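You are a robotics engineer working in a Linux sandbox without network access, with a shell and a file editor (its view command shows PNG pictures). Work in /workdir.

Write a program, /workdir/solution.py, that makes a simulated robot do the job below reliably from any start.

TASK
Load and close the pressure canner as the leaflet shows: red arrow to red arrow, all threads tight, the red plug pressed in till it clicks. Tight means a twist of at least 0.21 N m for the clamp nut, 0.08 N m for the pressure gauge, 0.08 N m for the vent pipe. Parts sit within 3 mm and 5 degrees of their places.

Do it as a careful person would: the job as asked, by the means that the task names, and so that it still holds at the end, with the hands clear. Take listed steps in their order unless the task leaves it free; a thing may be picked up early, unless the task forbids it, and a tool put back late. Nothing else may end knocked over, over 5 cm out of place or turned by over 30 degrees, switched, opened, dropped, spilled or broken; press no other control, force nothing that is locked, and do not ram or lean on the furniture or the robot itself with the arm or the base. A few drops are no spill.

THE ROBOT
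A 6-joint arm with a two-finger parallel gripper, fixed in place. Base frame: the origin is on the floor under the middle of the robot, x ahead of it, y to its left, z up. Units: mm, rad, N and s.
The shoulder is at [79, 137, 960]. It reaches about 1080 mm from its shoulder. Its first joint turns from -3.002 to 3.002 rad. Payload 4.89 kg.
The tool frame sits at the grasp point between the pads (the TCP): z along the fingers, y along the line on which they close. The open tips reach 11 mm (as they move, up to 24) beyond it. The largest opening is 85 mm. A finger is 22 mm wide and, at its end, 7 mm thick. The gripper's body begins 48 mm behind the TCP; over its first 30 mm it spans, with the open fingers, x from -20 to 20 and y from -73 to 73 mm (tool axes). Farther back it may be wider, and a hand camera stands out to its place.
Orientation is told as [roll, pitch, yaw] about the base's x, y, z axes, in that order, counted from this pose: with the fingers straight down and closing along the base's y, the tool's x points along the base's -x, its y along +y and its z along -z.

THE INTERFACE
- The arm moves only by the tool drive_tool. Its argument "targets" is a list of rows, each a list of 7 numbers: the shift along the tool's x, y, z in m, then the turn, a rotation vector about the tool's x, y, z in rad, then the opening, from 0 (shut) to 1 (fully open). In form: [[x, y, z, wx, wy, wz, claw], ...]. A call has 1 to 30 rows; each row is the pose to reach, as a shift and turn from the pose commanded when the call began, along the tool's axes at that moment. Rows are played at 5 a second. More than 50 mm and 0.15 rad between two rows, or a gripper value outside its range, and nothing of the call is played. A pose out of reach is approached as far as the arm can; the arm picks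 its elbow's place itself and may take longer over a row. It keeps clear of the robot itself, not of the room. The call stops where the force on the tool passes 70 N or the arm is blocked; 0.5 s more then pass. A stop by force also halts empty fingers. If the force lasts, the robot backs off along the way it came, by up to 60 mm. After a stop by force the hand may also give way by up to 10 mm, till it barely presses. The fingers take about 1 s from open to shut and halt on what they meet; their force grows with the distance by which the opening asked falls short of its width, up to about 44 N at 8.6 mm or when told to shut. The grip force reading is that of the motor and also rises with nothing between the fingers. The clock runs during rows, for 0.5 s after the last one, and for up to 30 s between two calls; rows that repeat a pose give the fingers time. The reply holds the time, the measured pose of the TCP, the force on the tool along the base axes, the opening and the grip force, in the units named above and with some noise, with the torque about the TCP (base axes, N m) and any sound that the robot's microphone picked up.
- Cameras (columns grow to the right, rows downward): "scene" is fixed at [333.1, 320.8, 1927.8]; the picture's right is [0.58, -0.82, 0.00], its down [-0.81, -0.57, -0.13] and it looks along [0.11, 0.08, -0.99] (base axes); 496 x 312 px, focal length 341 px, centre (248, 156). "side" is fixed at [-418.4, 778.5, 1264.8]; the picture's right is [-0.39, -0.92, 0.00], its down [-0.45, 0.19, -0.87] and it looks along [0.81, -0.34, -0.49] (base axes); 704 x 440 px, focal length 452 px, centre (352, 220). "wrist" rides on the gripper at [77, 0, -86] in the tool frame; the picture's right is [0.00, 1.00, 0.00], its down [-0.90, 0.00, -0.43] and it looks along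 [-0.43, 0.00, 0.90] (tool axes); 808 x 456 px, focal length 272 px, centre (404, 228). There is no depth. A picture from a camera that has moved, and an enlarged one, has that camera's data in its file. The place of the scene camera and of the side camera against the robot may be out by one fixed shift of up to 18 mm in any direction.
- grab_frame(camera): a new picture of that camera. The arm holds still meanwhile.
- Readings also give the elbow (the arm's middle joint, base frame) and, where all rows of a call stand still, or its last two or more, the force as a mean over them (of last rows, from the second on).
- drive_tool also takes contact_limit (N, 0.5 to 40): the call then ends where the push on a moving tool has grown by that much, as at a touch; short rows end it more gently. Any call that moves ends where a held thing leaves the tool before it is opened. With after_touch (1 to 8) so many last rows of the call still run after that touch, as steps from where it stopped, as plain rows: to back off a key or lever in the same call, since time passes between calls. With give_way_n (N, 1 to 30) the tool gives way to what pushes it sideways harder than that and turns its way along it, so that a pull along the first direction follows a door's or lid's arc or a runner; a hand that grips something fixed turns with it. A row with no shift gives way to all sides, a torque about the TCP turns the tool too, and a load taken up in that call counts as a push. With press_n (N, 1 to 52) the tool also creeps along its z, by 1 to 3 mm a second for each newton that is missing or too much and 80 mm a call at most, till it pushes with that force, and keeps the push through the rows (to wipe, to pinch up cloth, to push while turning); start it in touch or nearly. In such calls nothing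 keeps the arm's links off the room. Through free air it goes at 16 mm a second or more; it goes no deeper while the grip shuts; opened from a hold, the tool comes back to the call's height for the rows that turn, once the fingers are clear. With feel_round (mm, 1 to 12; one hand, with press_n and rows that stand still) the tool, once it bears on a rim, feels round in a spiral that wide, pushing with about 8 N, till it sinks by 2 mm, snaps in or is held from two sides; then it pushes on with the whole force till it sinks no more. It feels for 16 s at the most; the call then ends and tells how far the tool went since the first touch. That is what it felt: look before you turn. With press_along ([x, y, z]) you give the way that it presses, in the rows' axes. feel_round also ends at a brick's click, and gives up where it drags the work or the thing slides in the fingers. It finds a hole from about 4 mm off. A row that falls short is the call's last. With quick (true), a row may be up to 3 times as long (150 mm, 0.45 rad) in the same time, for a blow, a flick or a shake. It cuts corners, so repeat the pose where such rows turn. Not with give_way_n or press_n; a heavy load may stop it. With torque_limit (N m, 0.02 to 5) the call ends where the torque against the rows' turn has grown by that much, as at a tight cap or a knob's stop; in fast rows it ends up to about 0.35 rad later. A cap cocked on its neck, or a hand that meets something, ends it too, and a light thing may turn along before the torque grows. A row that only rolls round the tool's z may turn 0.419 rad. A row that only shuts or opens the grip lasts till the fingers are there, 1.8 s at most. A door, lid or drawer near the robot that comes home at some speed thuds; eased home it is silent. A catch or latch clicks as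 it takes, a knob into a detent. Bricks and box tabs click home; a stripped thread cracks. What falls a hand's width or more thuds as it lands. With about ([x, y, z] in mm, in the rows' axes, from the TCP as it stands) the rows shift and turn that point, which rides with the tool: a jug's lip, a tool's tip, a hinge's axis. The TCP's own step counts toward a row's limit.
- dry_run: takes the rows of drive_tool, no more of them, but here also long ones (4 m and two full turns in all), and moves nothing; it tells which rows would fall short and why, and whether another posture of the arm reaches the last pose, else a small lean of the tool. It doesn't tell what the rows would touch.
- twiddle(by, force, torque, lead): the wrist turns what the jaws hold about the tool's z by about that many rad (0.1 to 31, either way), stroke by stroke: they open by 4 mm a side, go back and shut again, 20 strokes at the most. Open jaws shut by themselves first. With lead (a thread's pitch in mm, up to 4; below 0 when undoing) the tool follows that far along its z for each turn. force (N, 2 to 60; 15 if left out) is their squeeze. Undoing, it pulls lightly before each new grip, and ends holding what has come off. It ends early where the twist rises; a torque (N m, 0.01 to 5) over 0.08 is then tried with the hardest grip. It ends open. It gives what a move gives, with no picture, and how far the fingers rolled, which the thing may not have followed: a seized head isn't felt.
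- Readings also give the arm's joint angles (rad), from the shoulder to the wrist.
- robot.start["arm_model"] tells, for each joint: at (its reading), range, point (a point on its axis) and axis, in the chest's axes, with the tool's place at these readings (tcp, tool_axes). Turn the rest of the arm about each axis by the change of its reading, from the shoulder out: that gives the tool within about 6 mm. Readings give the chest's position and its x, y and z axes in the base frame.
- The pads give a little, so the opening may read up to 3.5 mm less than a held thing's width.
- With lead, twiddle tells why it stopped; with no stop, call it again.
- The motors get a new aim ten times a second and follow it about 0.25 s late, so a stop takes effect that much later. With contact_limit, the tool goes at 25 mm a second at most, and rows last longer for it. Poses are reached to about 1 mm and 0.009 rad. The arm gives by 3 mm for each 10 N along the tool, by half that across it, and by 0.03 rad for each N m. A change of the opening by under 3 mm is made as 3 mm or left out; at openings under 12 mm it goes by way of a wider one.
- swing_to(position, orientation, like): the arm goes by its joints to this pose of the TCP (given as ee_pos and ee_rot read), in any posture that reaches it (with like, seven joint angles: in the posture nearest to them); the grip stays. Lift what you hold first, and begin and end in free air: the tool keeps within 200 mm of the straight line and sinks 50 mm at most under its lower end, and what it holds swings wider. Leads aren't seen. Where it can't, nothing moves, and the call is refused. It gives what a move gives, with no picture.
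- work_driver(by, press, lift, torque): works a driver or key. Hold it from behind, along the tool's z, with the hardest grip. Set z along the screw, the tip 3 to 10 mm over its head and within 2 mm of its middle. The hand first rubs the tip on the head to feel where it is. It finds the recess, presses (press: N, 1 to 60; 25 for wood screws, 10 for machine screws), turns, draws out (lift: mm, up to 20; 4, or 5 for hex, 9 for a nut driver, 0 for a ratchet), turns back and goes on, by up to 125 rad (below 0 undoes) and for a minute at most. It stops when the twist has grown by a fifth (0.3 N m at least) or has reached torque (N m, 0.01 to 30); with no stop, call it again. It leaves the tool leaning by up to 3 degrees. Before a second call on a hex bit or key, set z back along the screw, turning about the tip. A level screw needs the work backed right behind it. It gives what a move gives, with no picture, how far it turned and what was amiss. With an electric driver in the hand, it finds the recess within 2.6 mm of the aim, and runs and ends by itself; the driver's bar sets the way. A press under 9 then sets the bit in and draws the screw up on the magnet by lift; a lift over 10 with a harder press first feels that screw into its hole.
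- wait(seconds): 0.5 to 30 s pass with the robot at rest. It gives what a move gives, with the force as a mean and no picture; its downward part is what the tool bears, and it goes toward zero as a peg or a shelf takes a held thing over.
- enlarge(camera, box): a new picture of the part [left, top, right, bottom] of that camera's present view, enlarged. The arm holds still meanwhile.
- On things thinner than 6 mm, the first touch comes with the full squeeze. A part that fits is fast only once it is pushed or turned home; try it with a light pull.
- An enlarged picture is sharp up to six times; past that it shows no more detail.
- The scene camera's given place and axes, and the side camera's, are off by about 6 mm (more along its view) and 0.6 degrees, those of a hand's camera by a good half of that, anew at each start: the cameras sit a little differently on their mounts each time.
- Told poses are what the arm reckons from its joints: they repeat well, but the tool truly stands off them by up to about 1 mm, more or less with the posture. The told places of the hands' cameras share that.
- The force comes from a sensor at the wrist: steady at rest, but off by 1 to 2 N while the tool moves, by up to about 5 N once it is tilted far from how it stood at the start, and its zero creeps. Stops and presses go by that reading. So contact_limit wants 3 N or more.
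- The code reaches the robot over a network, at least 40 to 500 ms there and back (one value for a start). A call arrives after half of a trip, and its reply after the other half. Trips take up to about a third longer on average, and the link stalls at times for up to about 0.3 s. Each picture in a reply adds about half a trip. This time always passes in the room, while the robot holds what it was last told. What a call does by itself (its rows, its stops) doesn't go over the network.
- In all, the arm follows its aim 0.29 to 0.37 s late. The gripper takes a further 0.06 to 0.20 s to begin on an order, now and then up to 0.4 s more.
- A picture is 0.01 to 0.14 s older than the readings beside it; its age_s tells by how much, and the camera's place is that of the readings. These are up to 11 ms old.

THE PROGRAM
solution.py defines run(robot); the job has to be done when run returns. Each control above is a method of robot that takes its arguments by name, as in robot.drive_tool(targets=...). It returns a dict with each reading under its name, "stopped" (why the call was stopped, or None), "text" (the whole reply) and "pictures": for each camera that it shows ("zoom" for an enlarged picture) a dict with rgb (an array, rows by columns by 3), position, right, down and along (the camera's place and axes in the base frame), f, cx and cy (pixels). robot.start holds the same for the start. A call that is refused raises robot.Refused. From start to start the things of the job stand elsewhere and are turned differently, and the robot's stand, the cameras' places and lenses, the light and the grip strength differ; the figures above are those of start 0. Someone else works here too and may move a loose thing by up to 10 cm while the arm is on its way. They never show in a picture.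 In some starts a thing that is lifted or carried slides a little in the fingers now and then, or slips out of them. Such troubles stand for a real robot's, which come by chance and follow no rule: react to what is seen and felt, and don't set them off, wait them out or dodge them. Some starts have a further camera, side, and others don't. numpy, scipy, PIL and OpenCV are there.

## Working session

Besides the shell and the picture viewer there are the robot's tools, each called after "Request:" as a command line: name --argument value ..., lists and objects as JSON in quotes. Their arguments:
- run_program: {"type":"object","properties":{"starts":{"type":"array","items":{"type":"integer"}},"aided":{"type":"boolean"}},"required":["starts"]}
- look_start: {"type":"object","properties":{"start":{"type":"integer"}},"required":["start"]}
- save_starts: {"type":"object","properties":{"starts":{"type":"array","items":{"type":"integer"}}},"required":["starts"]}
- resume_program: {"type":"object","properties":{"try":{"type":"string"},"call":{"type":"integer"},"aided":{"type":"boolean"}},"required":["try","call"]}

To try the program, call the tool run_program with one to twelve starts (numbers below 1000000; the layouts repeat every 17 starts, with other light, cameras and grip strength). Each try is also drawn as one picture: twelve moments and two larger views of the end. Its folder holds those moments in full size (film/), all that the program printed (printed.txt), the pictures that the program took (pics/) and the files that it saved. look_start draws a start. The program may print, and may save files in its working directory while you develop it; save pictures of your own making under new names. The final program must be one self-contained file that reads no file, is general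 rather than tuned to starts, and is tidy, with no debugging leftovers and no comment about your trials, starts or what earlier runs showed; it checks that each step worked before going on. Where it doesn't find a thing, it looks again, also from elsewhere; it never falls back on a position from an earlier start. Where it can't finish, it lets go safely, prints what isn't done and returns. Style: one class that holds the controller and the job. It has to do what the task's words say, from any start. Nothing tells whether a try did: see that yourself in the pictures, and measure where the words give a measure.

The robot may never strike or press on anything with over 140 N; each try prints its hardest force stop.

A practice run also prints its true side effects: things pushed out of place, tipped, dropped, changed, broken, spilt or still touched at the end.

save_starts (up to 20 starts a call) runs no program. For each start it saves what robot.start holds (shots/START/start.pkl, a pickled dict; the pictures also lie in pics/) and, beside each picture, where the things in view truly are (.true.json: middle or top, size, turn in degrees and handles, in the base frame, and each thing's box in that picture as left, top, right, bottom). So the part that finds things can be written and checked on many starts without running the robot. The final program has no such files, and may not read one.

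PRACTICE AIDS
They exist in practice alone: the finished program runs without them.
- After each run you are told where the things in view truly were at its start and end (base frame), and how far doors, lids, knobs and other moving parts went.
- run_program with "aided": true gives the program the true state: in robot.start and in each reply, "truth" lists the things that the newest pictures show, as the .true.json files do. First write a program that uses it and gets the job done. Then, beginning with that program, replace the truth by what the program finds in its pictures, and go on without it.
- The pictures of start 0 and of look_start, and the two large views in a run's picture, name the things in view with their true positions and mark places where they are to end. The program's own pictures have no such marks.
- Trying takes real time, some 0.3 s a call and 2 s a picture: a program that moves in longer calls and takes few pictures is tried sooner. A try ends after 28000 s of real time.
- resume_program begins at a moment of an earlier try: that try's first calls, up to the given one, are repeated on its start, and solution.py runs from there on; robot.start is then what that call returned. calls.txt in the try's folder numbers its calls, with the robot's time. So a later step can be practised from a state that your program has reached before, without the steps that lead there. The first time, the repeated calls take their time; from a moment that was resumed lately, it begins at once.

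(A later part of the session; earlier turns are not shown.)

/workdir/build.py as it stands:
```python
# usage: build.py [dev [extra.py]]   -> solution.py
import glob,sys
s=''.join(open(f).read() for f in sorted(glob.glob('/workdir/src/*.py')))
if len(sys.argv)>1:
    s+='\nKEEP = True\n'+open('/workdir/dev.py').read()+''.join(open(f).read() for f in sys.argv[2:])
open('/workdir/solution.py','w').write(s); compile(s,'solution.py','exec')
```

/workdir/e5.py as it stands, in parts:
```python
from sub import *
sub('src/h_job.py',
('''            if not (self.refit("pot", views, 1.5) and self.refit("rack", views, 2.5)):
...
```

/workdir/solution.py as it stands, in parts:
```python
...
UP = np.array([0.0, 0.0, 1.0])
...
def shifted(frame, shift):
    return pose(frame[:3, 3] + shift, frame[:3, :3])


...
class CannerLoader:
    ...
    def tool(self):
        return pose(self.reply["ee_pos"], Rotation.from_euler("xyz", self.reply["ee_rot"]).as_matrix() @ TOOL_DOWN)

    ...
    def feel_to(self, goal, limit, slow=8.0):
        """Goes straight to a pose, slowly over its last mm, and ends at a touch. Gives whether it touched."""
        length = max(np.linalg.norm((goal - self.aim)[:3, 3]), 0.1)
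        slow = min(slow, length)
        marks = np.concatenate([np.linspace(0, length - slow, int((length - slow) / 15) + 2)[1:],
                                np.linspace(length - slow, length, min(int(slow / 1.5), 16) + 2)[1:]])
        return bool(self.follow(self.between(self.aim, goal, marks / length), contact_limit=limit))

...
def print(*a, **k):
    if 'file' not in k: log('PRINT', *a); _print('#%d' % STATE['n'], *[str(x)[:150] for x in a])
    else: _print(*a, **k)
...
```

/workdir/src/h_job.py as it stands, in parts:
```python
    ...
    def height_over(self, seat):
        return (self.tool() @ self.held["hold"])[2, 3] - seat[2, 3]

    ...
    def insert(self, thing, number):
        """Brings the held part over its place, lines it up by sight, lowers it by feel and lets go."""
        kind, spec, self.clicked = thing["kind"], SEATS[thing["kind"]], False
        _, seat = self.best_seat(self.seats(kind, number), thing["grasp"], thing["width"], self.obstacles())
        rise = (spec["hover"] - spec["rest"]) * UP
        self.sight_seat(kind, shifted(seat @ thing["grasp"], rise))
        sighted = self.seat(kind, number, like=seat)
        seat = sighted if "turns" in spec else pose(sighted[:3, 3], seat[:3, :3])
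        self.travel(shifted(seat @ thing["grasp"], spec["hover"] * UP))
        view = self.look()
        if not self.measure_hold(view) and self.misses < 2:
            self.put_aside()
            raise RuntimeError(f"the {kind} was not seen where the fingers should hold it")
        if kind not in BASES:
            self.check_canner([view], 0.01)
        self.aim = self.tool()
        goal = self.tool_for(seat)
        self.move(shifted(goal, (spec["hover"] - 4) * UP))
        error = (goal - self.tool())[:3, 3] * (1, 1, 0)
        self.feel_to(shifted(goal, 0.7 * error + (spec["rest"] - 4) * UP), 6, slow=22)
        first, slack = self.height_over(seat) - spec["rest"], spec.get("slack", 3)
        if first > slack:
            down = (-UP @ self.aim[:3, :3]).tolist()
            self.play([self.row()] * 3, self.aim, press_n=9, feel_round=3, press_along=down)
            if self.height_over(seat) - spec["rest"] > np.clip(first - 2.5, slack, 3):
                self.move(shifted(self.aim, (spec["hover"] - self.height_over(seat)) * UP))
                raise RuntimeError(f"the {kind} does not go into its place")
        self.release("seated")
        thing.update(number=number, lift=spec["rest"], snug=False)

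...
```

```bash
cd /workdir && cat src/d_vision.py src/e_detect.py
```

```text
# ---------------------------------------------------------------- pictures
# A view is a picture with its camera: "rgb", "frame" (x right, y down, z along the line of sight),
# "f", "centre", and masks: "free" (not hidden by the hand or its load), "ground" (what parts may lie on),
# "region" (within the table's outline) and "classes" (colours).

def project(view, points):
    """Pixels and depths of points."""
    local = (points - view["frame"][:3, 3]) @ view["frame"][:3, :3]
    depth = np.maximum(local[..., 2], 1.0)
    return view["centre"] + view["f"] * local[..., :2] / depth[..., None], depth


def on_level(view, pixels, z):
    """Where the rays through the pixels meet the level z."""
    slope = (np.asarray(pixels, float) - view["centre"]) / view["f"]
    rays = np.concatenate([slope, np.ones_like(slope[..., :1])], -1) @ view["frame"][:3, :3].T
    eye = view["frame"][:3, 3]
    return eye + rays * (z - eye[2]) / np.minimum(rays[..., 2:], -0.05)


def free_pixels(view, clouds):
    """The mask of a view's pixels that none of these convex clouds of points hides."""
    hidden = np.zeros(view["rgb"].shape[:2], np.uint8)
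    for cloud in clouds:
        cv2.fillConvexPoly(hidden, cv2.convexHull(np.int32(np.clip(project(view, cloud)[0], -3e4, 3e4))), 1)
    return np.float32(cv2.dilate(hidden, np.ones((5, 5))) == 0)


def sample(image, pixels):
    """The image's values at an array of pixels (rows by columns by 2); zero outside the image."""
    return cv2.remap(image, pixels.astype(np.float32), None, cv2.INTER_LINEAR)


def in_sight(view, points):
    return sample(view["free"], project(view, points)[0][None])[0] > 0.99


def unhidden(blocks, points, eye):
    """Which points have no block between them and the eye."""
    ray = (eye - points)[:, None]
    start = points[:, None, :2] - blocks[:, :2]
    rise = np.where(abs(ray[..., 2]) < 1e-6, 1e-6, ray[..., 2])
    ends = np.stack([blocks[:, 2] + 0.3 - points[:, 2:], blocks[:, 3] - 0.3 - points[:, 2:]]) / rise
    first, last = np.clip(ends.min(0), 0, 1), np.clip(ends.max(0), 0, 1)
    nearest = np.clip(-dot(start, ray[..., :2]) / (dot(ray[..., :2], ray[..., :2]) + 1e-9), first, last)
    miss = np.linalg.norm(start + nearest[..., None] * ray[..., :2], axis=-1)
    return ~np.any((last > first) & (miss < blocks[:, 4] - 0.4), axis=1)


def outline(shape, frame, view):
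    """The points and tangents of a shape's edges that show in a view."""
    eye = apply(inverse(frame), view["frame"][:3, 3])
    core, tangent, one, other, radius = np.split(shape["edges"], [3, 6, 9, 12], axis=1)
    sharp, points = radius[:, 0] == 0, core
    for _ in range(3):
        sight = unit(eye - points)
        a, b = dot(one, sight), dot(other, sight)
        points = core + radius * unit(abs(b)[:, None] * one + abs(a)[:, None] * other)
    shown = np.where(sharp, np.maximum(a, b) > 0.08, a * b < 0) & in_sight(view, apply(frame, points))
    shown[shown] = unhidden(shape["blocks"], points[shown], eye)
    return apply(frame, points[shown]), tangent[shown] @ frame[:3, :3].T


def find_edges(view, points, tangents, reach):
    """Looks across each expected edge for the picture's edge, at most reach mm away.

    Gives how far off it lies (mm), how clear it is (0 to 1) and the direction in space in which that counts."""
    pixels, depth = project(view, points)
    along = unit(project(view, points + 0.1 * tangents)[0] - pixels)
    across = along[:, ::-1] * [1, -1]
    scale = view["f"] / depth
    step = max(0.6, reach * np.median(scale) / 9)
    offsets = np.arange(-11, 12)
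    blur = round(0.6 * step, 1)
    if blur not in view["blurred"]:
        view["blurred"][blur] = cv2.GaussianBlur(view["rgb"].astype(np.float32) + 8, (0, 0), blur)
    grid = pixels[:, None] + step * offsets[:, None] * across[:, None]
    profile = sum(sample(view["blurred"][blur], grid + k * (step + 0.6) * along[:, None]) for k in (-1, 0, 1)) / 3
    change, slope = (np.linalg.norm(p[:, 2:] - p[:, :-2], axis=-1) for p in (profile ** 0.5, profile ** 1.5))
    change *= sample(view["free"], grid[:, 2:]) * sample(view["free"], grid[:, :-2]) > 0.99
    left, middle, right = change[:, :-2], change[:, 1:-1], change[:, 2:]
    clear = middle / (middle + 1.0) * (middle >= left) * (middle > right) * (left * right > 0)
    best = np.argmax(clear * np.exp(-0.5 * (offsets[2:-2] / 7) ** 2), axis=1)
    left, middle, right, clear = (x[np.arange(len(best)), best] for x in (slope, slope[:, 1:], slope[:, 2:], clear))
    offset = offsets[2:-2][best] + np.clip(0.5 * (right - left) / np.maximum(2 * middle - left - right, 1e-6), -1, 1)
    lean = dot(across, pixels - view["centre"]) / view["f"]
    direction = np.column_stack([across, -lean]) @ view["frame"][:3, :3].T
    return offset * step / scale, ramp(clear, 0.15, 0.6), direction


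def fit(shape, frame, views, doubt, reaches=(5, 3, 2, 1.2, 0.8), axes=np.eye(3), mount_doubt=1e-6):
    """Moves a shape till its edges lie on those of the views.

    doubt: how far the given frame may be out, along and about the axes (mm, rad). With mount_doubt the views'
    cameras are corrected too, all by one shift and turn. Gives the frame, the share of the edges that were
    found in place, and the cameras' correction."""
    middle = shape["edges"][:, :3].mean(0)
    stiffness = 1 / np.concatenate([doubt, np.broadcast_to(mount_doubt, 6)]) ** 2
    total, mount, support = np.zeros(12), np.eye(4), 0.0
    for reach in reaches:
        rows, misses, weights, grains = [], [], [], []
        centre = apply(frame, middle)
        for view in views:
            view = dict(view, frame=view["frame"] @ mount)
            points, tangents = outline(shape, frame, view)
            if len(points) < 8:
                continue
            miss, weight, way = find_edges(view, points, tangents, reach)
            eye, camera = view["frame"][:3, 3], view["frame"][:3, :3]
            rows.append(np.hstack([way @ axes, np.cross(points - centre, way) @ axes,
                                   -way @ camera, -np.cross(points - eye, way) @ camera]))
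            misses.append(miss)
            weights.append(weight)
            grains.append(project(view, points)[1] / view["f"])
        if not rows:
            return frame, 0.0, mount
        rows, misses, weights, grains = (np.concatenate(x) for x in (rows, misses, weights, grains))
        noise = np.maximum(0.3 * reach, 0.6 * grains)
        change = np.zeros(12)
        for _ in range(5):
            trust = weights / (1 + ((misses - rows @ change) / noise) ** 2) ** 2 / (1.5 * noise) ** 2
            change = np.linalg.solve(rows.T @ (trust[:, None] * rows) + np.diag(stiffness),
                                     rows.T @ (trust * misses) - stiffness * total)
        total += change
        rotation = turn(axes @ change[3:6])
        frame = pose(centre + axes @ change[:3] - rotation @ centre, rotation) @ frame
        mount = mount @ pose(change[6:9], turn(change[9:]))
        support = np.mean(weights * (abs(misses - rows @ change) < 0.3 + grains))
    return frame, support, mount


def best_fit_of(results):
    return max(results, key=lambda result: result[1])


def fit_turns(shape, period, frame, *details, **options):
    """The best fit() from several first turns, since lobes, corners and studs are found only from close by."""
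    spins = (0, -0.06, 0.06) if period > 60 else np.radians(np.arange(3 if period else 1) * period / 3)
    return best_fit_of(fit(shape, spun(frame, spin), *details, **options) for spin in spins)


def fit_shifts(shape, frame, *details):
    """The best fit() from several first places, since the two edges of a rim are easily taken for each other."""
    shifts = [0 * UP, *polar(7, angles(6)), *polar(14, angles(12))]
    return best_fit_of(fit(shape, shifted(frame, shift), *details) for shift in shifts)


def fit_pot_and_camera(frame, close, far):
    """The pot's frame, its support and the camera's correction, from close views all round it and some far ones.

    Each close view alone puts the pot elsewhere; the shift of the camera that reconciles them is the first guess."""
    shape, doubt, reaches = PARTS["pot"]["shape"], [6, 6, 6, 1e-4, 1e-4, 0.1], (8, 6, 4, 3, 2, 1.2, 0.8)
    places = [fit_shifts(shape, frame, [view], doubt, reaches)[0][:3, 3] - frame[:3, 3] for view in close]
    rows = [np.hstack([np.eye(3), -view["frame"][:3, :3]]) for view in close]
    shifts = np.linalg.lstsq(np.vstack([*rows, 0.2 * np.eye(6)]), np.concatenate([*places, np.zeros(6)]), rcond=None)[0]
    first = pose(shifts[3:])
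    views = [dict(view, frame=view["frame"] @ first) for view in close + far]
    frame, support, mount = fit_turns(shape, 360, shifted(frame, shifts[:3]), views, doubt, (*reaches, 0.8),
                                      mount_doubt=[4] * 3 + [0.01] * 3)
    return frame, support, first @ mount



TABLE_BLUE = np.array([0.48, 0.576, 0.636])


def balanced(rgb, table_colour):
    """The picture as it would be if the table had its nominal colour. The cameras compress bright tones."""
    def light(tone):
        return tone ** 2 / (1 - 0.85 * tone ** 2)

    white = float(max(255, table_colour.max() / 0.745))
    blurred = cv2.GaussianBlur(np.float32(rgb) / white, (0, 0), 0.7)
    scene = light(blurred) * np.float32(light(TABLE_BLUE) / light(table_colour / white))
    return np.sqrt(scene / (1 + 0.85 * scene))


def colour_classes(rgb, table_colour):
    """For each pixel, how well it fits each colour class."""
    red, green, blue = cv2.split(1.25 * balanced(rgb, table_colour))
    bright = (red + green + blue) / 3
    warm, ruddy = (red - blue) / (red + blue + 0.03), (red - green) / (red + green + 0.03)
    yellow = (0.55 * warm - ruddy) * ramp(warm, 0.03, 0.1)
    plain = ramp(warm, 0.14, 0.07)
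    grey, black = plain * ramp(warm, -0.11, -0.06), plain * ramp(bright, 0.35, 0.25)
    return np.stack([ramp(warm, -0.05, -0.1) * ramp(bright, 0.2, 0.35),
                     grey * ramp(bright, 0.48, 0.64),
                     ramp(warm, -0.07, -0.02) * ramp(warm, 0.19, 0.13) * ramp(bright, 0.48, 0.64),
                     np.maximum(black, grey * ramp(bright, 0.7, 0.55)),
                     np.maximum(black, grey * ramp(bright, 0.85, 0.7)),
                     ramp(ruddy, 0.08, 0.18) * ramp(yellow, 0.04, -0.02),
                     ramp(yellow, 0.05, 0.08),
                     ramp(yellow, 0.015, 0.05),
                     ramp(warm, 0.08, 0.14) * ramp(warm, 0.38, 0.3) * ramp(ruddy, 0.14, 0.1) * ramp(bright, 0.4, 0.6),
                     ramp(warm, 0.3, 0.15)], dtype=np.float16)


def table_colour_of(rgb, known=None):
    """The median colour of the table top, if the picture shows enough of it. At first sight it is the bluest area."""
    pixels = cv2.blur(rgb, (3, 3)).reshape(-1, 3)[::7] + 1.0
    lit = pixels[pixels[:, 2] > 60]
    if known is None:
        known = np.median(lit[np.argsort(lit[:, 0] / lit[:, 2])[:len(pixels) // 8]], axis=0)
    red, green, blue = (lit / known).T
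    bluish = lit[(blue > 0.88 * red) & (blue > 0.92 * green)]
    return np.median(bluish, axis=0) if len(bluish) > 0.08 * len(pixels) else known


def table_region(classes):
    """The part of a picture that the table top spans, with whatever stands on it."""
    blue = cv2.morphologyEx(np.uint8(classes[TABLE] > 0.7), cv2.MORPH_OPEN, np.ones((9, 9)))
    _, labels, stats, _ = cv2.connectedComponentsWithStats(blue)
    areas = stats[:, cv2.CC_STAT_AREA] * (np.arange(len(stats)) > 0)
    points = cv2.findNonZero(np.uint8(areas > max(0.05 * areas.max(), 1))[labels])
    region = np.zeros_like(blue)
    if points is not None:
        cv2.fillConvexPoly(region, cv2.convexHull(points), 1)
    return region


def patches(view, colour, level, least, most):
    """Pixels amid patches of a colour whose inscribed radius (mm, at that level) lies between least and most."""
    mask = cv2.morphologyEx(np.uint8(view["classes"][colour] * view["free"] > 0.5), cv2.MORPH_CLOSE, np.ones((3, 3)))
    _, labels, stats, _ = cv2.connectedComponentsWithStats(1 - mask)
    grain = (view["frame"][2, 3] - level) / view["f"]
    mask |= np.uint8(stats[:, cv2.CC_STAT_AREA] * grain ** 2 < 200)[labels]
    depth = cv2.distanceTransform(mask, cv2.DIST_L2, 5)
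    ridge = (depth >= cv2.dilate(depth, np.ones((5, 5))) - 0.3) & (depth > 1.5)
    rows, columns = np.nonzero(ridge & (view["region"] > 0))
    pixels = np.column_stack([columns, rows])
    points = on_level(view, pixels, level)
    radii = depth[rows, columns] * project(view, points)[1] / view["f"]
    kept = []
    for k in np.argsort(-radii):
        if least < radii[k] < most and all(np.linalg.norm(points[k] - points[j]) > max(9, least) for j in kept):
            kept.append(k)
    return pixels[kept]


def specks(view, level):
    """Points on that level under patches of a small part's size that are not table, whatever their colour."""
    mask = np.uint8((view["ground"] < 0.5) * view["free"]) * cv2.erode(view["region"], np.ones((7, 7)))
    mask = cv2.morphologyEx(cv2.morphologyEx(mask, cv2.MORPH_CLOSE, np.ones((5, 5))), cv2.MORPH_OPEN, np.ones((4, 4)))
    _, _, stats, centres = cv2.connectedComponentsWithStats(mask)
    points = on_level(view, centres[1:], level + 12)
    areas = stats[1:, cv2.CC_STAT_AREA] * (project(view, points)[1] / view["f"]) ** 2
    return points[(areas > 120) & (areas < 5000)] - 12 * UP


def rims(shape):
    """For each block of a shape, points round its two ends."""
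    return [np.vstack([polar(radius, angles(12), z) + (x, y, 0) for z in levels])
            for x, y, *levels, radius in shape["blocks"]]


def hull_points(shape):
    """Points that span a shape."""
    if "hull" not in shape:
        core, _, one, other, radius = np.split(shape["edges"], [3, 6, 9, 12], axis=1)
        points = np.vstack([core + radius * one, core + radius * other, *rims(shape)])
        shape["hull"] = points[ConvexHull(points).vertices]
    return shape["hull"]


def span(kind, frame):
    return apply(frame, hull_points(PARTS[kind]["shape"]))


def middle_of(kind, frame):
    return apply(frame, hull_points(PARTS[kind]["shape"])[:, 2].max() / 2 * UP)


def colour_match(kind, frame, view, slack):
    """How well a part's colours, and the bare ground round it, match the view; with the best frame within slack."""
    shape = PARTS[kind]["shape"]
    eye = apply(inverse(frame), view["frame"][:3, 3])
    points, normals, colours = np.split(shape["skin"], [3, 6], axis=1)
    facing = dot(unit(eye - points), normals)
    shown = (facing > 0.15) & unhidden(shape["blocks"][:12], points, eye)
    points = apply(frame, points[shown])
    if len(points) < 6:
        return 0.0, frame
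    pixels, depth = project(view, points)
    grain = depth.mean() / view["f"]
    rim, ways = project(view, span(kind, frame))[0], polar(1, angles(16))[:, :2]
    around = rim[np.argmax(rim @ ways.T, axis=0)] + ways * (3.5 / grain + 1)
    steps = np.arange(-slack, slack + 1, 2)
    shifts = np.stack(np.meshgrid(steps, steps), -1).reshape(-1, 2) / grain

    def look_up(places):
        places = np.rint(shifts[:, None] + places).astype(int)
        height, width = view["free"].shape
        row, column = np.clip(places[..., 1], 0, height - 1), np.clip(places[..., 0], 0, width - 1)
        return row, column, view["free"][row, column] * (row == places[..., 1]) * (column == places[..., 0])

    row, column, free = look_up(pixels)
    colours = colours[shown, 0].astype(int)
    weight = facing[shown] * np.where(colours == STEEL, 0.2, 1.0)
    inside = (view["classes"][colours, row, column] * free + 0.4 * (1 - free)) @ weight / weight.sum()
    row, column, free = look_up(around)
    bare = np.maximum(view["ground"][row, column], 0.8 * view["classes"][WOOD, row, column] * (kind in BOSSES))
    outside = np.mean(bare * free + 0.6 * (1 - free), axis=1)
    score = inside ** 2 * (0.3 + 0.7 * outside) - 1e-3 * np.linalg.norm(shifts, axis=1) * grain
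    best = np.argmax(score)
    ends = on_level(view, [pixels.mean(0), pixels.mean(0) + shifts[best]], points[:, 2].mean())
    return score[best], shifted(frame, ends[1] - ends[0])


def resting_frames(kind, tilt):
    """The ways in which a part can lie at the origin with that tilt (degrees)."""
    part = PARTS[kind]
    if tilt not in part:
        headings = angles(24) if tilt % 180 else np.radians(np.arange(0, part["period"] * (part["period"] > 60) + 1, 6))
        frames = [pose(axes=turn(heading * UP) @ turn([0, np.radians(tilt), 0])) for heading in headings]
        part[tilt] = [shifted(frame, -span(kind, frame)[:, 2].min() * UP) for frame in frames]
    return part[tilt]


def guesses(kind, view, level, near=None):
    """Frames in which a part that rests on that level would explain a patch of its colour: (score, frame)."""
    part = PARTS[kind]
    for colour, key, least, most in part["keys"]:
        for pixel in patches(view, colour, level + key[2], least, most):
            if near is not None and np.linalg.norm((on_level(view, pixel, level + key[2]) - near)[:2]) > 130:
                continue
            for tilt, lift in [(tilt, 0) for tilt in part["rests"]] + [(0, HOLDER_TOP - STEM)] * (kind in BOSSES):
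                frames = resting_frames(kind, tilt)
                spot = on_level(view, pixel, level + lift + apply(frames[0], key)[2])
                frames = [shifted(frame, spot - apply(frame, key)) for frame in frames]
                if tilt % 180 and max(colour_match(kind, frame, view, 6)[0] for frame in frames[::6]) < 0.13:
                    continue
                matches = sorted((colour_match(kind, frame, view, 6) for frame in frames), key=lambda match: -match[0])
                yield from (match for match in matches[:4 if tilt % 180 else 1] if match[0] > 0.22)


def fit_part(kind, frame, views, level=4.0, height=1.0, reaches=(6, 4, 2.5, 1.5, 1)):
    """The frame and support of a part at rest; an upright one stays upright."""
    lean = 1e-4 if abs(frame[2, 2]) > 0.995 else 0.12
    doubt = [level, level, height, lean, lean, 0.2]
    return fit_turns(PARTS[kind]["shape"], PARTS[kind]["period"], frame, views, doubt, reaches)[:2]


def rate(kind, frame, views, level):
    """Fits a guess to the nearest views that show it. Gives its score and the fitted frame.

    An unusual way to lie counts against it, and so does sinking into the level on which it should rest."""
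    middle = middle_of(kind, frame)
    views = [view for view in views if in_sight(view, middle[None])[0]]
    views = sorted(views, key=lambda view: np.linalg.norm(view["frame"][:3, 3] - middle) / view["f"])[:3]
    if not views:
        return 0.0, frame
    frame, support = fit_part(kind, frame, views, height=1.5)
    colours = sorted(colour_match(kind, frame, view, 0)[0] for view in views)
    usual = abs(np.degrees(tilt_of(frame)) - PARTS[kind]["rests"][0]) < 12
    sunk = ramp(level - span(kind, frame)[:, 2].min(), 2, 4)
    return np.mean(colours[-2:]) * support * (1 if usual else 0.85) * (1 - 0.5 * sunk), frame


def look_alikes(kind):
    return next((group for group in LOOK_ALIKES if kind in group), [kind])


def is_small(thing):
    """Whether a thing is one of the small parts and lies loose."""
    return thing["state"] == "loose" and thing["kind"] not in (*BASES, "holder")


def overlap(one, other):
    """Whether two things would fill the same room."""
    for a, b in ((one, other), (other, one)):
        middle = apply(inverse(a["frame"]), middle_of(b["kind"], b["frame"]))
        x, y, _, top, radius = PARTS[a["kind"]]["shape"]["blocks"].T
        lodged = a["kind"] == "holder" and b["kind"] in BOSSES
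        if not lodged and np.any((np.hypot(middle[0] - x, middle[1] - y) < radius + 6) & (middle[2] > -12)
                                 & (middle[2] < top.max() + 12)):
            return True
    return False


def distinct(ranked):
    """Of frames in the order of their promise, those worth fitting: a few for each place and each way to lie."""
    kept, lying = [], 0
    for frame in ranked:
        upright = abs(frame[2, 2]) > 0.99
        alike = [old for old in kept if gap(frame, old) < 45 and abs(frame[2, 2] - old[2, 2]) < 0.1]
        fresh = all(gap(frame, old) > (3 if upright else 6) or frame[:3, 2] @ old[:3, 2] < 0.93 for old in alike)
        if fresh and (len(alike) < 6 if upright else len(alike) < 12 and lying < 72):
            kept.append(frame)
            lying += not upright
    return kept


def detect(views, kinds, level, near=None):
    """The things of these kinds that the views show on that level, the clearest first."""
    found = []
    for kind in kinds:
        taken = [span(thing["kind"], thing["frame"]) for thing in found if thing["score"] > 0.5
                 and thing["kind"] in ("lid", "rack", "jar") and thing["kind"] not in look_alikes(kind)]
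        others = [dict(view, region=view["region"] * free_pixels(view, taken)) for view in views]
        ranked = sorted((guess for view in others for guess in guesses(kind, view, level, near)), key=lambda g: -g[0])
        for guess in distinct(frame for _, frame in ranked):
            score, frame = rate(kind, guess, views, level)
            found.append({"kind": kind, "frame": frame, "score": score})
    kept = []
    for thing in sorted(found, key=lambda thing: -thing["score"]):
        if thing["score"] > 0.2 and not any(overlap(thing, other) for other in kept):
            kept.append(thing)
    return kept
```

```bash
cd /workdir && for f in runs/02[1245]_start*/log.txt; do awk -v f=$f '/==== install/{k=$5 $6} /feel_round/{print substr(f,6,12), k; print "   " p2; print "   " p1; print "   " $0; getline; print "   " $0} {p2=p1; p1=$0}' $f; done | sed 's/stopped in row \([0-9]*\).*/STOP\1/' | cut -c1-200
```

```text
021_start304 nut3
    830.8 #382    drive 15 {'contact_limit': 6} p [530.6, 413.9, 887.1] F [-0.6, -1.0, -0.5] Mz 0.0 w 30.0 q6 0.056 STOP10
    830.8 #382    height over seat 14.8 off [-0.34  0.31]
    848.8 #383    drive 3 {'press_n': 9, 'feel_round': 3} p [525.3, 410.9, 880.6] F [4.1, 6.1, 9.4] Mz 0.01 w 30.0 q6 0.068  ['the tool went since the first touch: [-5.2, -2.7, -0.2]']
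    848.8 #383    height over seat 8.4 off [-5.35 -2.55]
021_start305 pipe0
   1289.6 #609    drive 12 {'contact_limit': 6} p [427.1, 357.8, 892.8] F [0.2, -2.1, 2.4] Mz 0.18 w 24.0 q6 0.126 STOP10
   1289.6 #609    height over seat 7.5 off [ 0.36 -0.52]
   1294.2 #610    drive 3 {'press_n': 9, 'feel_round': 3} p [428.9, 359.4, 887.6] F [0.9, -1.6, 1.7] Mz 0.19 w 24.0 q6 0.127 STOP3
   1294.2 #610    height over seat 2.5 off [2.47 1.03]
021_start305 plug0
   1542.8 #734    drive 14 {'contact_limit': 6} p [347.9, 437.2, 894.0] F [0.2, -2.6, 2.7] Mz 0.2 w 20.4 q6 0.325 STOP11
   1542.8 #734    height over seat 7.7 off [-0.2   0.32]
   1547.4 #735    drive 3 {'press_n': 9, 'feel_round': 3} p [350.1, 437.8, 887.7] F [1.4, -2.3, 2.8] Mz 0.25 w 20.4 q6 0.3 STOP3
   1547.4 #735    height over seat 2.0 off [2.96 1.25]
021_start319 nut3
    955.4 #404    drive 15 {'contact_limit': 6} p [432.0, 583.1, 884.1] F [0.8, 0.7, 0.1] Mz 0.01 w 30.0 q6 0.075 STOP14
    955.4 #404    height over seat 10.8 off [1.18 1.01]
    958.1 #405    drive 3 {'press_n': 9, 'feel_round': 3} p [432.8, 582.8, 877.2] F [-0.1, 0.5, 0.6] Mz 0.01 w 30.0 q6 0.072 STOP3
    958.1 #405    height over seat 3.9 off [1.86 0.74]
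022_start310 jar1
    227.9 #99    drive 23 {'contact_limit': 6} p [400.7, 619.5, 823.0] F [-0.1, 0.1, -2.4] Mz 0.01 w 48.8 q6 0.613 STOP23
    227.9 #99    height over seat 1.9 off [ 0.74 -0.13]
    245.3 #100    drive 3 {'press_n': 9, 'feel_round': 3} p [398.7, 620.7, 822.7] F [1.0, -1.9, 5.6] Mz 0.05 w 48.8 q6 0.628  ['the tool went since the first touch: [-2.0, 0.7, 0.0]']
    245.3 #100    height over seat 1.6 off [-1.07  1.51]
022_start333 jar2
    312.9 #132    drive 23 {'contact_limit': 6} p [562.3, 531.9, 824.2] F [1.6, -1.0, 0.1] Mz -0.09 w 48.8 q6 2.176 STOP22
    312.9 #132    height over seat 2.5 off [0.04 0.33]
    330.4 #133    drive 3 {'press_n': 9, 'feel_round': 3} p [561.5, 529.8, 824.2] F [5.4, 0.6, 4.5] Mz -0.05 w 48.8 q6 2.189  ['the tool went since the first touch: [-0.9, -2.2, 0.1]']
    330.4 #133    height over seat 2.6 off [-0.35 -1.85]
022_start333 jar2
    353.4 #144    drive 23 {'contact_limit': 6} p [564.8, 531.0, 824.1] F [1.4, -1.5, -0.2] Mz -0.11 w 48.8 q6 2.426 STOP22
    353.4 #144    height over seat 2.1 off [-0.42  0.17]
    370.9 #145    drive 3 {'press_n': 9, 'feel_round': 3} p [566.4, 529.2, 824.1] F [1.5, 3.4, 6.5] Mz -0.09 w 48.8 q6 2.423  ['the tool went since the first touch: [1.4, -1.7, 0.1]']
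    370.9 #145    height over seat 2.1 off [ 1.19 -1.32]
025_start353 lid0
    465.1 #210    drive 17 {'contact_limit': 6} p [550.5, 573.1, 896.3] F [0.1, 0.3, -4.9] Mz 0.0 w 39.3 q6 0.773 STOP13
    465.1 #210    height over seat 7.5 off [-0.08 -0.82]
    468.3 #211    drive 3 {'press_n': 9, 'feel_round': 3} p [550.8, 574.1, 888.4] F [0.1, -0.6, -3.6] Mz -0.01 w 39.3 q6 0.78 STOP3
    468.3 #211    height over seat -0.3 off [ 0.06 -1.99]
025_start354 nut3
    949.2 #412    drive 15 {'contact_limit': 6} p [513.4, 391.9, 888.2] F [-0.7, -0.7, -0.2] Mz 0.01 w 30.1 q6 -0.002 STOP10
    949.2 #412    height over seat 15.0 off [-0.04 -0.08]
    967.1 #413    drive 3 {'press_n': 9, 'feel_round': 3} p [509.6, 387.8, 881.5] F [-4.9, 3.6, 8.3] Mz -0.01 w 30.1 q6 0.007  ['the tool went since the first touch: [-3.5, -3.7, -0.2]']
    967.1 #413    height over seat 8.3 off [-3.7  -4.23]
```

```bash
cd /workdir && for f in runs/02[1245]_start*/log.txt; do awk -v f=$f '/picked w/{pk=$0; pos=lastdrive} /contact_limit/{lastdrive=$0} /PRINT.*slipped/{print substr(f,6,12), $0; print "      " pk; print "      " substr(pos,1,80); want=3} want>0 && /register .+/{print "      " $0; want=0}' $f; done | cut -c1-170
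```

```text
021_start304 1521.0 #755 PRINT Trying again: the weight slipped out of the fingers.
      1519.3 #754 picked w 32.8
      1517.6 #753    drive 8 {'contact_limit': 6} p [423.1, 386.6, 762.3] F [0.5, -0.5
      1532.2 #763 register weight 0.94 [421 390 733] t0; weight 0.24 [817 -34 750] t90; weight 0.24 [814  -9 749] t87; weight 0.22 [707 777 734] t0; weight 0.21 [870 663 
021_start307  176.6 #68 PRINT Trying again: the jar slipped out of the fingers.
       174.7 #67 picked w 48.8
       172.7 #66    drive 8 {'contact_limit': 6} p [495.8, 316.5, 809.8] F [0.6, 0.1, 
       190.0 #76 register jar 0.59 [499 294 734] t0 
021_start307 1700.2 #763 PRINT Trying again: the weight slipped out of the fingers.
      1698.3 #762 picked w 32.8
      1696.4 #761    drive 8 {'contact_limit': 6} p [566.2, 279.9, 764.0] F [0.4, -1.6
      1713.7 #771 register weight 0.52 [583 257 750] t88 
021_start307 1789.0 #805 PRINT Trying again: the weight slipped out of the fingers.
      1783.0 #803 picked w 32.8
      1781.0 #802    drive 8 {'contact_limit': 6} p [737.6, 55.5, 763.4] F [2.6, -2.0,
      1803.6 #813 register  
021_start319  175.1 #68 PRINT Trying again: the jar slipped out of the fingers.
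       173.2 #67 picked w 49.2
       171.3 #66    drive 8 {'contact_limit': 6} p [525.7, 315.1, 809.7] F [0.3, -0.6,
       187.8 #76 register jar 0.61 [524 313 734] t0; gauge 0.29 [769 355 759] t97 
022_start310 1595.1 #772 PRINT Trying again: the weight slipped out of the fingers.
      1593.2 #771 picked w 31.6
      1591.4 #770    drive 8 {'contact_limit': 6} p [376.2, 430.3, 763.4] F [0.1, 0.4,
      1607.3 #780 register weight 0.44 [396 408 750] t89 
022_start333 1529.8 #702 PRINT Trying again: the pipe slipped out of the fingers.
      1528.0 #701 picked w 23.6
      1526.1 #700    drive 8 {'contact_limit': 6} p [704.2, 213.6, 763.4] F [2.8, -1.3
      1544.7 #710 register pipe 0.48 [800 204 746] t90 
024_start311  151.4 #62 PRINT Trying again: the rack slipped out of the fingers.
       149.6 #61 picked w 22.0
       147.7 #60    drive 8 {'contact_limit': 6} p [706.4, 408.7, 826.9] F [0.2, -0.2,
       164.5 #70 register rack 0.88 [708 408 734] t0 
024_start311  190.3 #83 PRINT Trying again: the rack slipped out of the fingers.
       188.4 #82 picked w 22.0
       186.6 #81    drive 8 {'contact_limit': 6} p [708.6, 408.0, 826.1] F [0.0, 0.1, 
       201.6 #90 register rack 0.87 [711 407 734] t0 
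024_start314  227.9 #98 PRINT Trying again: the jar slipped out of the fingers.
       226.1 #97 picked w 48.7
       224.3 #96    drive 8 {'contact_limit': 6} p [615.9, 195.8, 808.7] F [0.2, 0.9, 
       240.3 #106 register jar 0.66 [617 181 734] t0; gauge 0.26 [856  16 761] t100 
024_start315  412.1 #200 PRINT Trying again: the lid slipped out of the fingers.
       410.6 #199 picked w 40.1
       408.9 #198    drive 8 {'contact_limit': 6} p [305.9, 862.2, 789.7] F [-0.4, 0.2
       423.9 #208 register lid 0.81 [308 856 734] t0 
024_start317  122.8 #45 PRINT Trying again: the rack slipped out of the fingers.
       120.9 #44 picked w 21.6
       119.0 #43    drive 8 {'contact_limit': 6} p [701.7, 339.1, 826.5] F [-0.1, 0.0,
       136.1 #53 register rack 0.73 [704 335 734] t0 
024_start317  343.9 #149 PRINT Trying again: the jar slipped out of the fingers.
       342.1 #148 picked w 49.2
       339.6 #147    drive 8 {'contact_limit': 6} p [712.6, 122.4, 809.3] F [-0.3, 0.1
       356.8 #157 register jar 0.70 [712 137 734] t0 
024_start317 1872.5 #864 PRINT Trying again: the weight slipped out of the fingers.
      1870.6 #863 picked w 32.0
      1868.7 #862    drive 8 {'contact_limit': 6} p [343.0, 417.6, 764.1] F [-1.1, 0.7
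      1885.6 #872 register weight 0.92 [332 426 734] t0; weight 0.36 [621 762 734] t0; weight 0.28 [617 817 733] t0; nut 0.25 [695 796 749] t90; weight 0.22 [845 694 750]
024_start317 1919.2 #885 PRINT Trying again: the weight slipped out of the fingers.
      1917.2 #884 picked w 31.6
      1915.2 #883    drive 8 {'contact_limit': 6} p [331.2, 425.4, 763.6] F [-1.0, 0.3
      1933.0 #893 register weight 0.57 [333 423 749] t89; nut 0.31 [701 834 735] t0; weight 0.26 [678 828 733] t0; weight 0.21 [651 821 748] t88 
025_start353  166.9 #67 PRINT Trying again: the jar slipped out of the fingers.
       165.0 #66 picked w 49.2
       163.3 #65    drive 8 {'contact_limit': 6} p [526.4, 314.7, 809.7] F [-0.6, -0.2
       179.1 #75 register jar 0.64 [518 339 734] t0; gauge 0.30 [772 356 759] t98 
025_start355 1515.1 #785 PRINT Trying again: the weight slipped out of the fingers.
      1513.3 #784 picked w 32.8
      1511.6 #783    drive 8 {'contact_limit': 6} p [424.0, 386.2, 763.3] F [-0.3, -0.
      1526.1 #793 register weight 0.56 [475 347 761] t179; weight 0.25 [872 664 750] t91; weight 0.23 [705 779 735] t0 
```

```bash
cd /workdir && cp -r src src_ctx8 && python - <<'E'
p='src/h_job.py'; s=open(p).read()
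old='''        error = (goal - self.tool())[:3, 3] * (1, 1, 0)
        self.feel_to(shifted(goal, 0.7 * error + (spec["rest"] - 4) * UP), 6, slow=22)
        first, slack = self.height_over(seat) - spec["rest"], spec.get("slack", 3)
        if first > slack:
'''
new='''        error, slack = (goal - self.tool())[:3, 3] * (1, 1, 0), spec.get("slack", 3)
        for limit in (6, 4):   # a mere brush on the way down also ends a move
            self.feel_to(shifted(goal, 0.7 * error + (spec["rest"] - 4) * UP), limit, slow=22)
            first = self.height_over(seat) - spec["rest"]
            if first <= slack:
                break
        else:
'''
assert old in s
open(p,'w').write(s.replace(old,new))
E
sed -n '/def insert/,/fastening/p' src/h_job.py; awk 'length>120' src/*.py; python build.py; python -m pyflakes solution.py 2>&1 | head; grep -n "^$" solution.py | awk -F: 'NR>2 && $1==p+1 && p==q+1 {print "3 blank lines at", $1} {q=p; p=$1}'; wc -l solution.py
```

```text
    def insert(self, thing, number):
        """Brings the held part over its place, lines it up by sight, lowers it by feel and lets go."""
        kind, spec, self.clicked = thing["kind"], SEATS[thing["kind"]], False
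        _, seat = self.best_seat(self.seats(kind, number), thing["grasp"], thing["width"], self.obstacles())
        rise = (spec["hover"] - spec["rest"]) * UP
        self.sight_seat(kind, shifted(seat @ thing["grasp"], rise))
        sighted = self.seat(kind, number, like=seat)
        seat = sighted if "turns" in spec else pose(sighted[:3, 3], seat[:3, :3])
        self.travel(shifted(seat @ thing["grasp"], spec["hover"] * UP))
        view = self.look()
        if not self.measure_hold(view) and self.misses < 2:
            self.put_aside()
            raise RuntimeError(f"the {kind} was not seen where the fingers should hold it")
        if kind not in BASES:
            self.check_canner([view], 0.01)
        self.aim = self.tool()
        goal = self.tool_for(seat)
        self.move(shifted(goal, (spec["hover"] - 4) * UP))
        error, slack = (goal - self.tool())[:3, 3] * (1, 1, 0), spec.get("slack", 3)
        for limit in (6, 4):   # a mere brush on the way down also ends a move
            self.feel_to(shifted(goal, 0.7 * error + (spec["rest"] - 4) * UP), limit, slow=22)
            first = self.height_over(seat) - spec["rest"]
            if first <= slack:
                break
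        else:
            down = (-UP @ self.aim[:3, :3]).tolist()
            self.play([self.row()] * 3, self.aim, press_n=9, feel_round=3, press_along=down)
            if self.height_over(seat) - spec["rest"] > np.clip(first - 2.5, slack, 3):
                self.move(shifted(self.aim, (spec["hover"] - self.height_over(seat)) * UP))
                raise RuntimeError(f"the {kind} does not go into its place")
        self.release("seated")
        thing.update(number=number, lift=spec["rest"], snug=False)

    # ------------------------------------------------------------ fastening
python3.13: No module named pyflakes
3 blank lines at 492
1783 solution.py
```

```bash
cd /workdir && sed -i '1{/^$/d}' src/e_detect.py && python - <<'E'
s=open('src/e_detect.py').read()
print(repr(s[:60]))
s=s.replace('TABLE_BLUE = np.array([0.48, 0.576, 0.636])','# ---------------------------------------------------------------- finding things\n\nTABLE_BLUE = np.array([0.48, 0.576, 0.636])',1)
open('src/e_detect.py','w').write(s)
E
python build.py; grep -n "^# ------\|^    # ------" solution.py; sed -n 1,20p solution.py; sed -n 186,198p solution.py; sed -n 486,498p solution.py; sed -n 730,752p solution.py; grep -n "open(\|pickle\|import\|print(" solution.py
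```

```text
'\nTABLE_BLUE = np.array([0.48, 0.576, 0.636])\n\n\ndef balanced('
18:# ---------------------------------------------------------------- geometry
94:# ---------------------------------------------------------------- shapes of the parts
304:# ---------------------------------------------------------------- the hand
330:# ---------------------------------------------------------------- pictures
492:# ---------------------------------------------------------------- finding things
772:    # ------------------------------------------------------------ the arm
870:    # ------------------------------------------------------------ keeping clear
955:    # ------------------------------------------------------------ looking
1285:    # ------------------------------------------------------------ planning a grasp
1369:    # ------------------------------------------------------------ taking and putting
1560:    # ------------------------------------------------------------ fastening
1646:    # ------------------------------------------------------------ the job
"""Loads and closes a pressure canner with one arm, guided by the wrist camera and the force sensor.

Every part has a small model of its edges and colours. The models are fitted to pictures to find the parts, to see
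how they sit in the fingers and to check them in their places. Lengths are in mm, angles in rad. A frame is a 4 x 4
pose. A step that goes wrong raises RuntimeError and is tried again from a fresh look.
"""
from functools import lru_cache

import cv2
import numpy as np
from scipy.spatial import ConvexHull
from scipy.spatial.transform import Rotation

UP = np.array([0.0, 0.0, 1.0])
TOOL_DOWN = np.diag([-1.0, 1.0, -1.0])


# ---------------------------------------------------------------- geometry

def unit(v):
    """The edges and blocks of an upright shape, as seen from the outside of its frame."""
    edges, blocks = shape["edges"].copy(), shape["blocks"].copy()
    edges[:, :12] = (edges[:, :12].reshape(-1, 3) @ frame[:3, :3].T).reshape(-1, 12)
    edges[:, :3] += frame[:3, 3]
    blocks[:, :3] = apply(frame, blocks[:, :3])
    blocks[:, 3] += blocks[:, 2] - shape["blocks"][:, 2]
    return {"edges": edges, "blocks": blocks}


STUDS = polar(119.0, angles(4))
RINGS = polar(51.9, angles(4))
BOSSES = dict(zip(("gauge", "pipe", "plug"), polar(64.0, np.radians([90, -30, 210]))))
POT_RIM, POT_FLOOR, STUD_TOP, LID_SEAT = 104.8, 6.2, 131.0, 97.8
    views = [dict(view, frame=view["frame"] @ first) for view in close + far]
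    frame, support, mount = fit_turns(shape, 360, shifted(frame, shifts[:3]), views, doubt, (*reaches, 0.8),
                                      mount_doubt=[4] * 3 + [0.01] * 3)
    return frame, support, first @ mount


# ---------------------------------------------------------------- finding things

TABLE_BLUE = np.array([0.48, 0.576, 0.636])


def balanced(rgb, table_colour):
    """The picture as it would be if the table had its nominal colour. The cameras compress bright tones."""
        ranked = sorted((guess for view in others for guess in guesses(kind, view, level, near)), key=lambda g: -g[0])
        for guess in distinct(frame for _, frame in ranked):
            score, frame = rate(kind, guess, views, level)
            found.append({"kind": kind, "frame": frame, "score": score})
    kept = []
    for thing in sorted(found, key=lambda thing: -thing["score"]):
        if thing["score"] > 0.2 and not any(overlap(thing, other) for other in kept):
            kept.append(thing)
    return kept


BENCH_HEIGHT = 735.0   # nominal; it is measured at each start
ROLL_LIMIT = 2.9
STEEPEST = -0.55   # the fingers point downward at least by this share of their length
ELBOW_BACK = 60.0   # how far the elbow may lean back over the shoulder
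FARTHEST = 1120.0   # nothing that is farther from the shoulder can be a part of the job
STAND_OFF = 40.0
VANTAGES = ((0.0, 0.0), (0.35, 0.3), (-0.35, 0.15))   # the rolls and leans by which repeated looks differ


class CannerLoader:
    """The controller and the job.

7:from functools import lru_cache
9:import cv2
10:import numpy as np
11:from scipy.spatial import ConvexHull
12:from scipy.spatial.transform import Rotation
1108:                print(f"Looking again: {trouble}.")
1718:                print(f"Trying again: {trouble}.")
1774:            print("The canner is loaded and closed.")
1776:            print(f"Stopped: {trouble}. Not done: {', '.join(kind for kind in SEATS if kind not in done)}.")
1780:            print("The hand could not be brought clear.")
```

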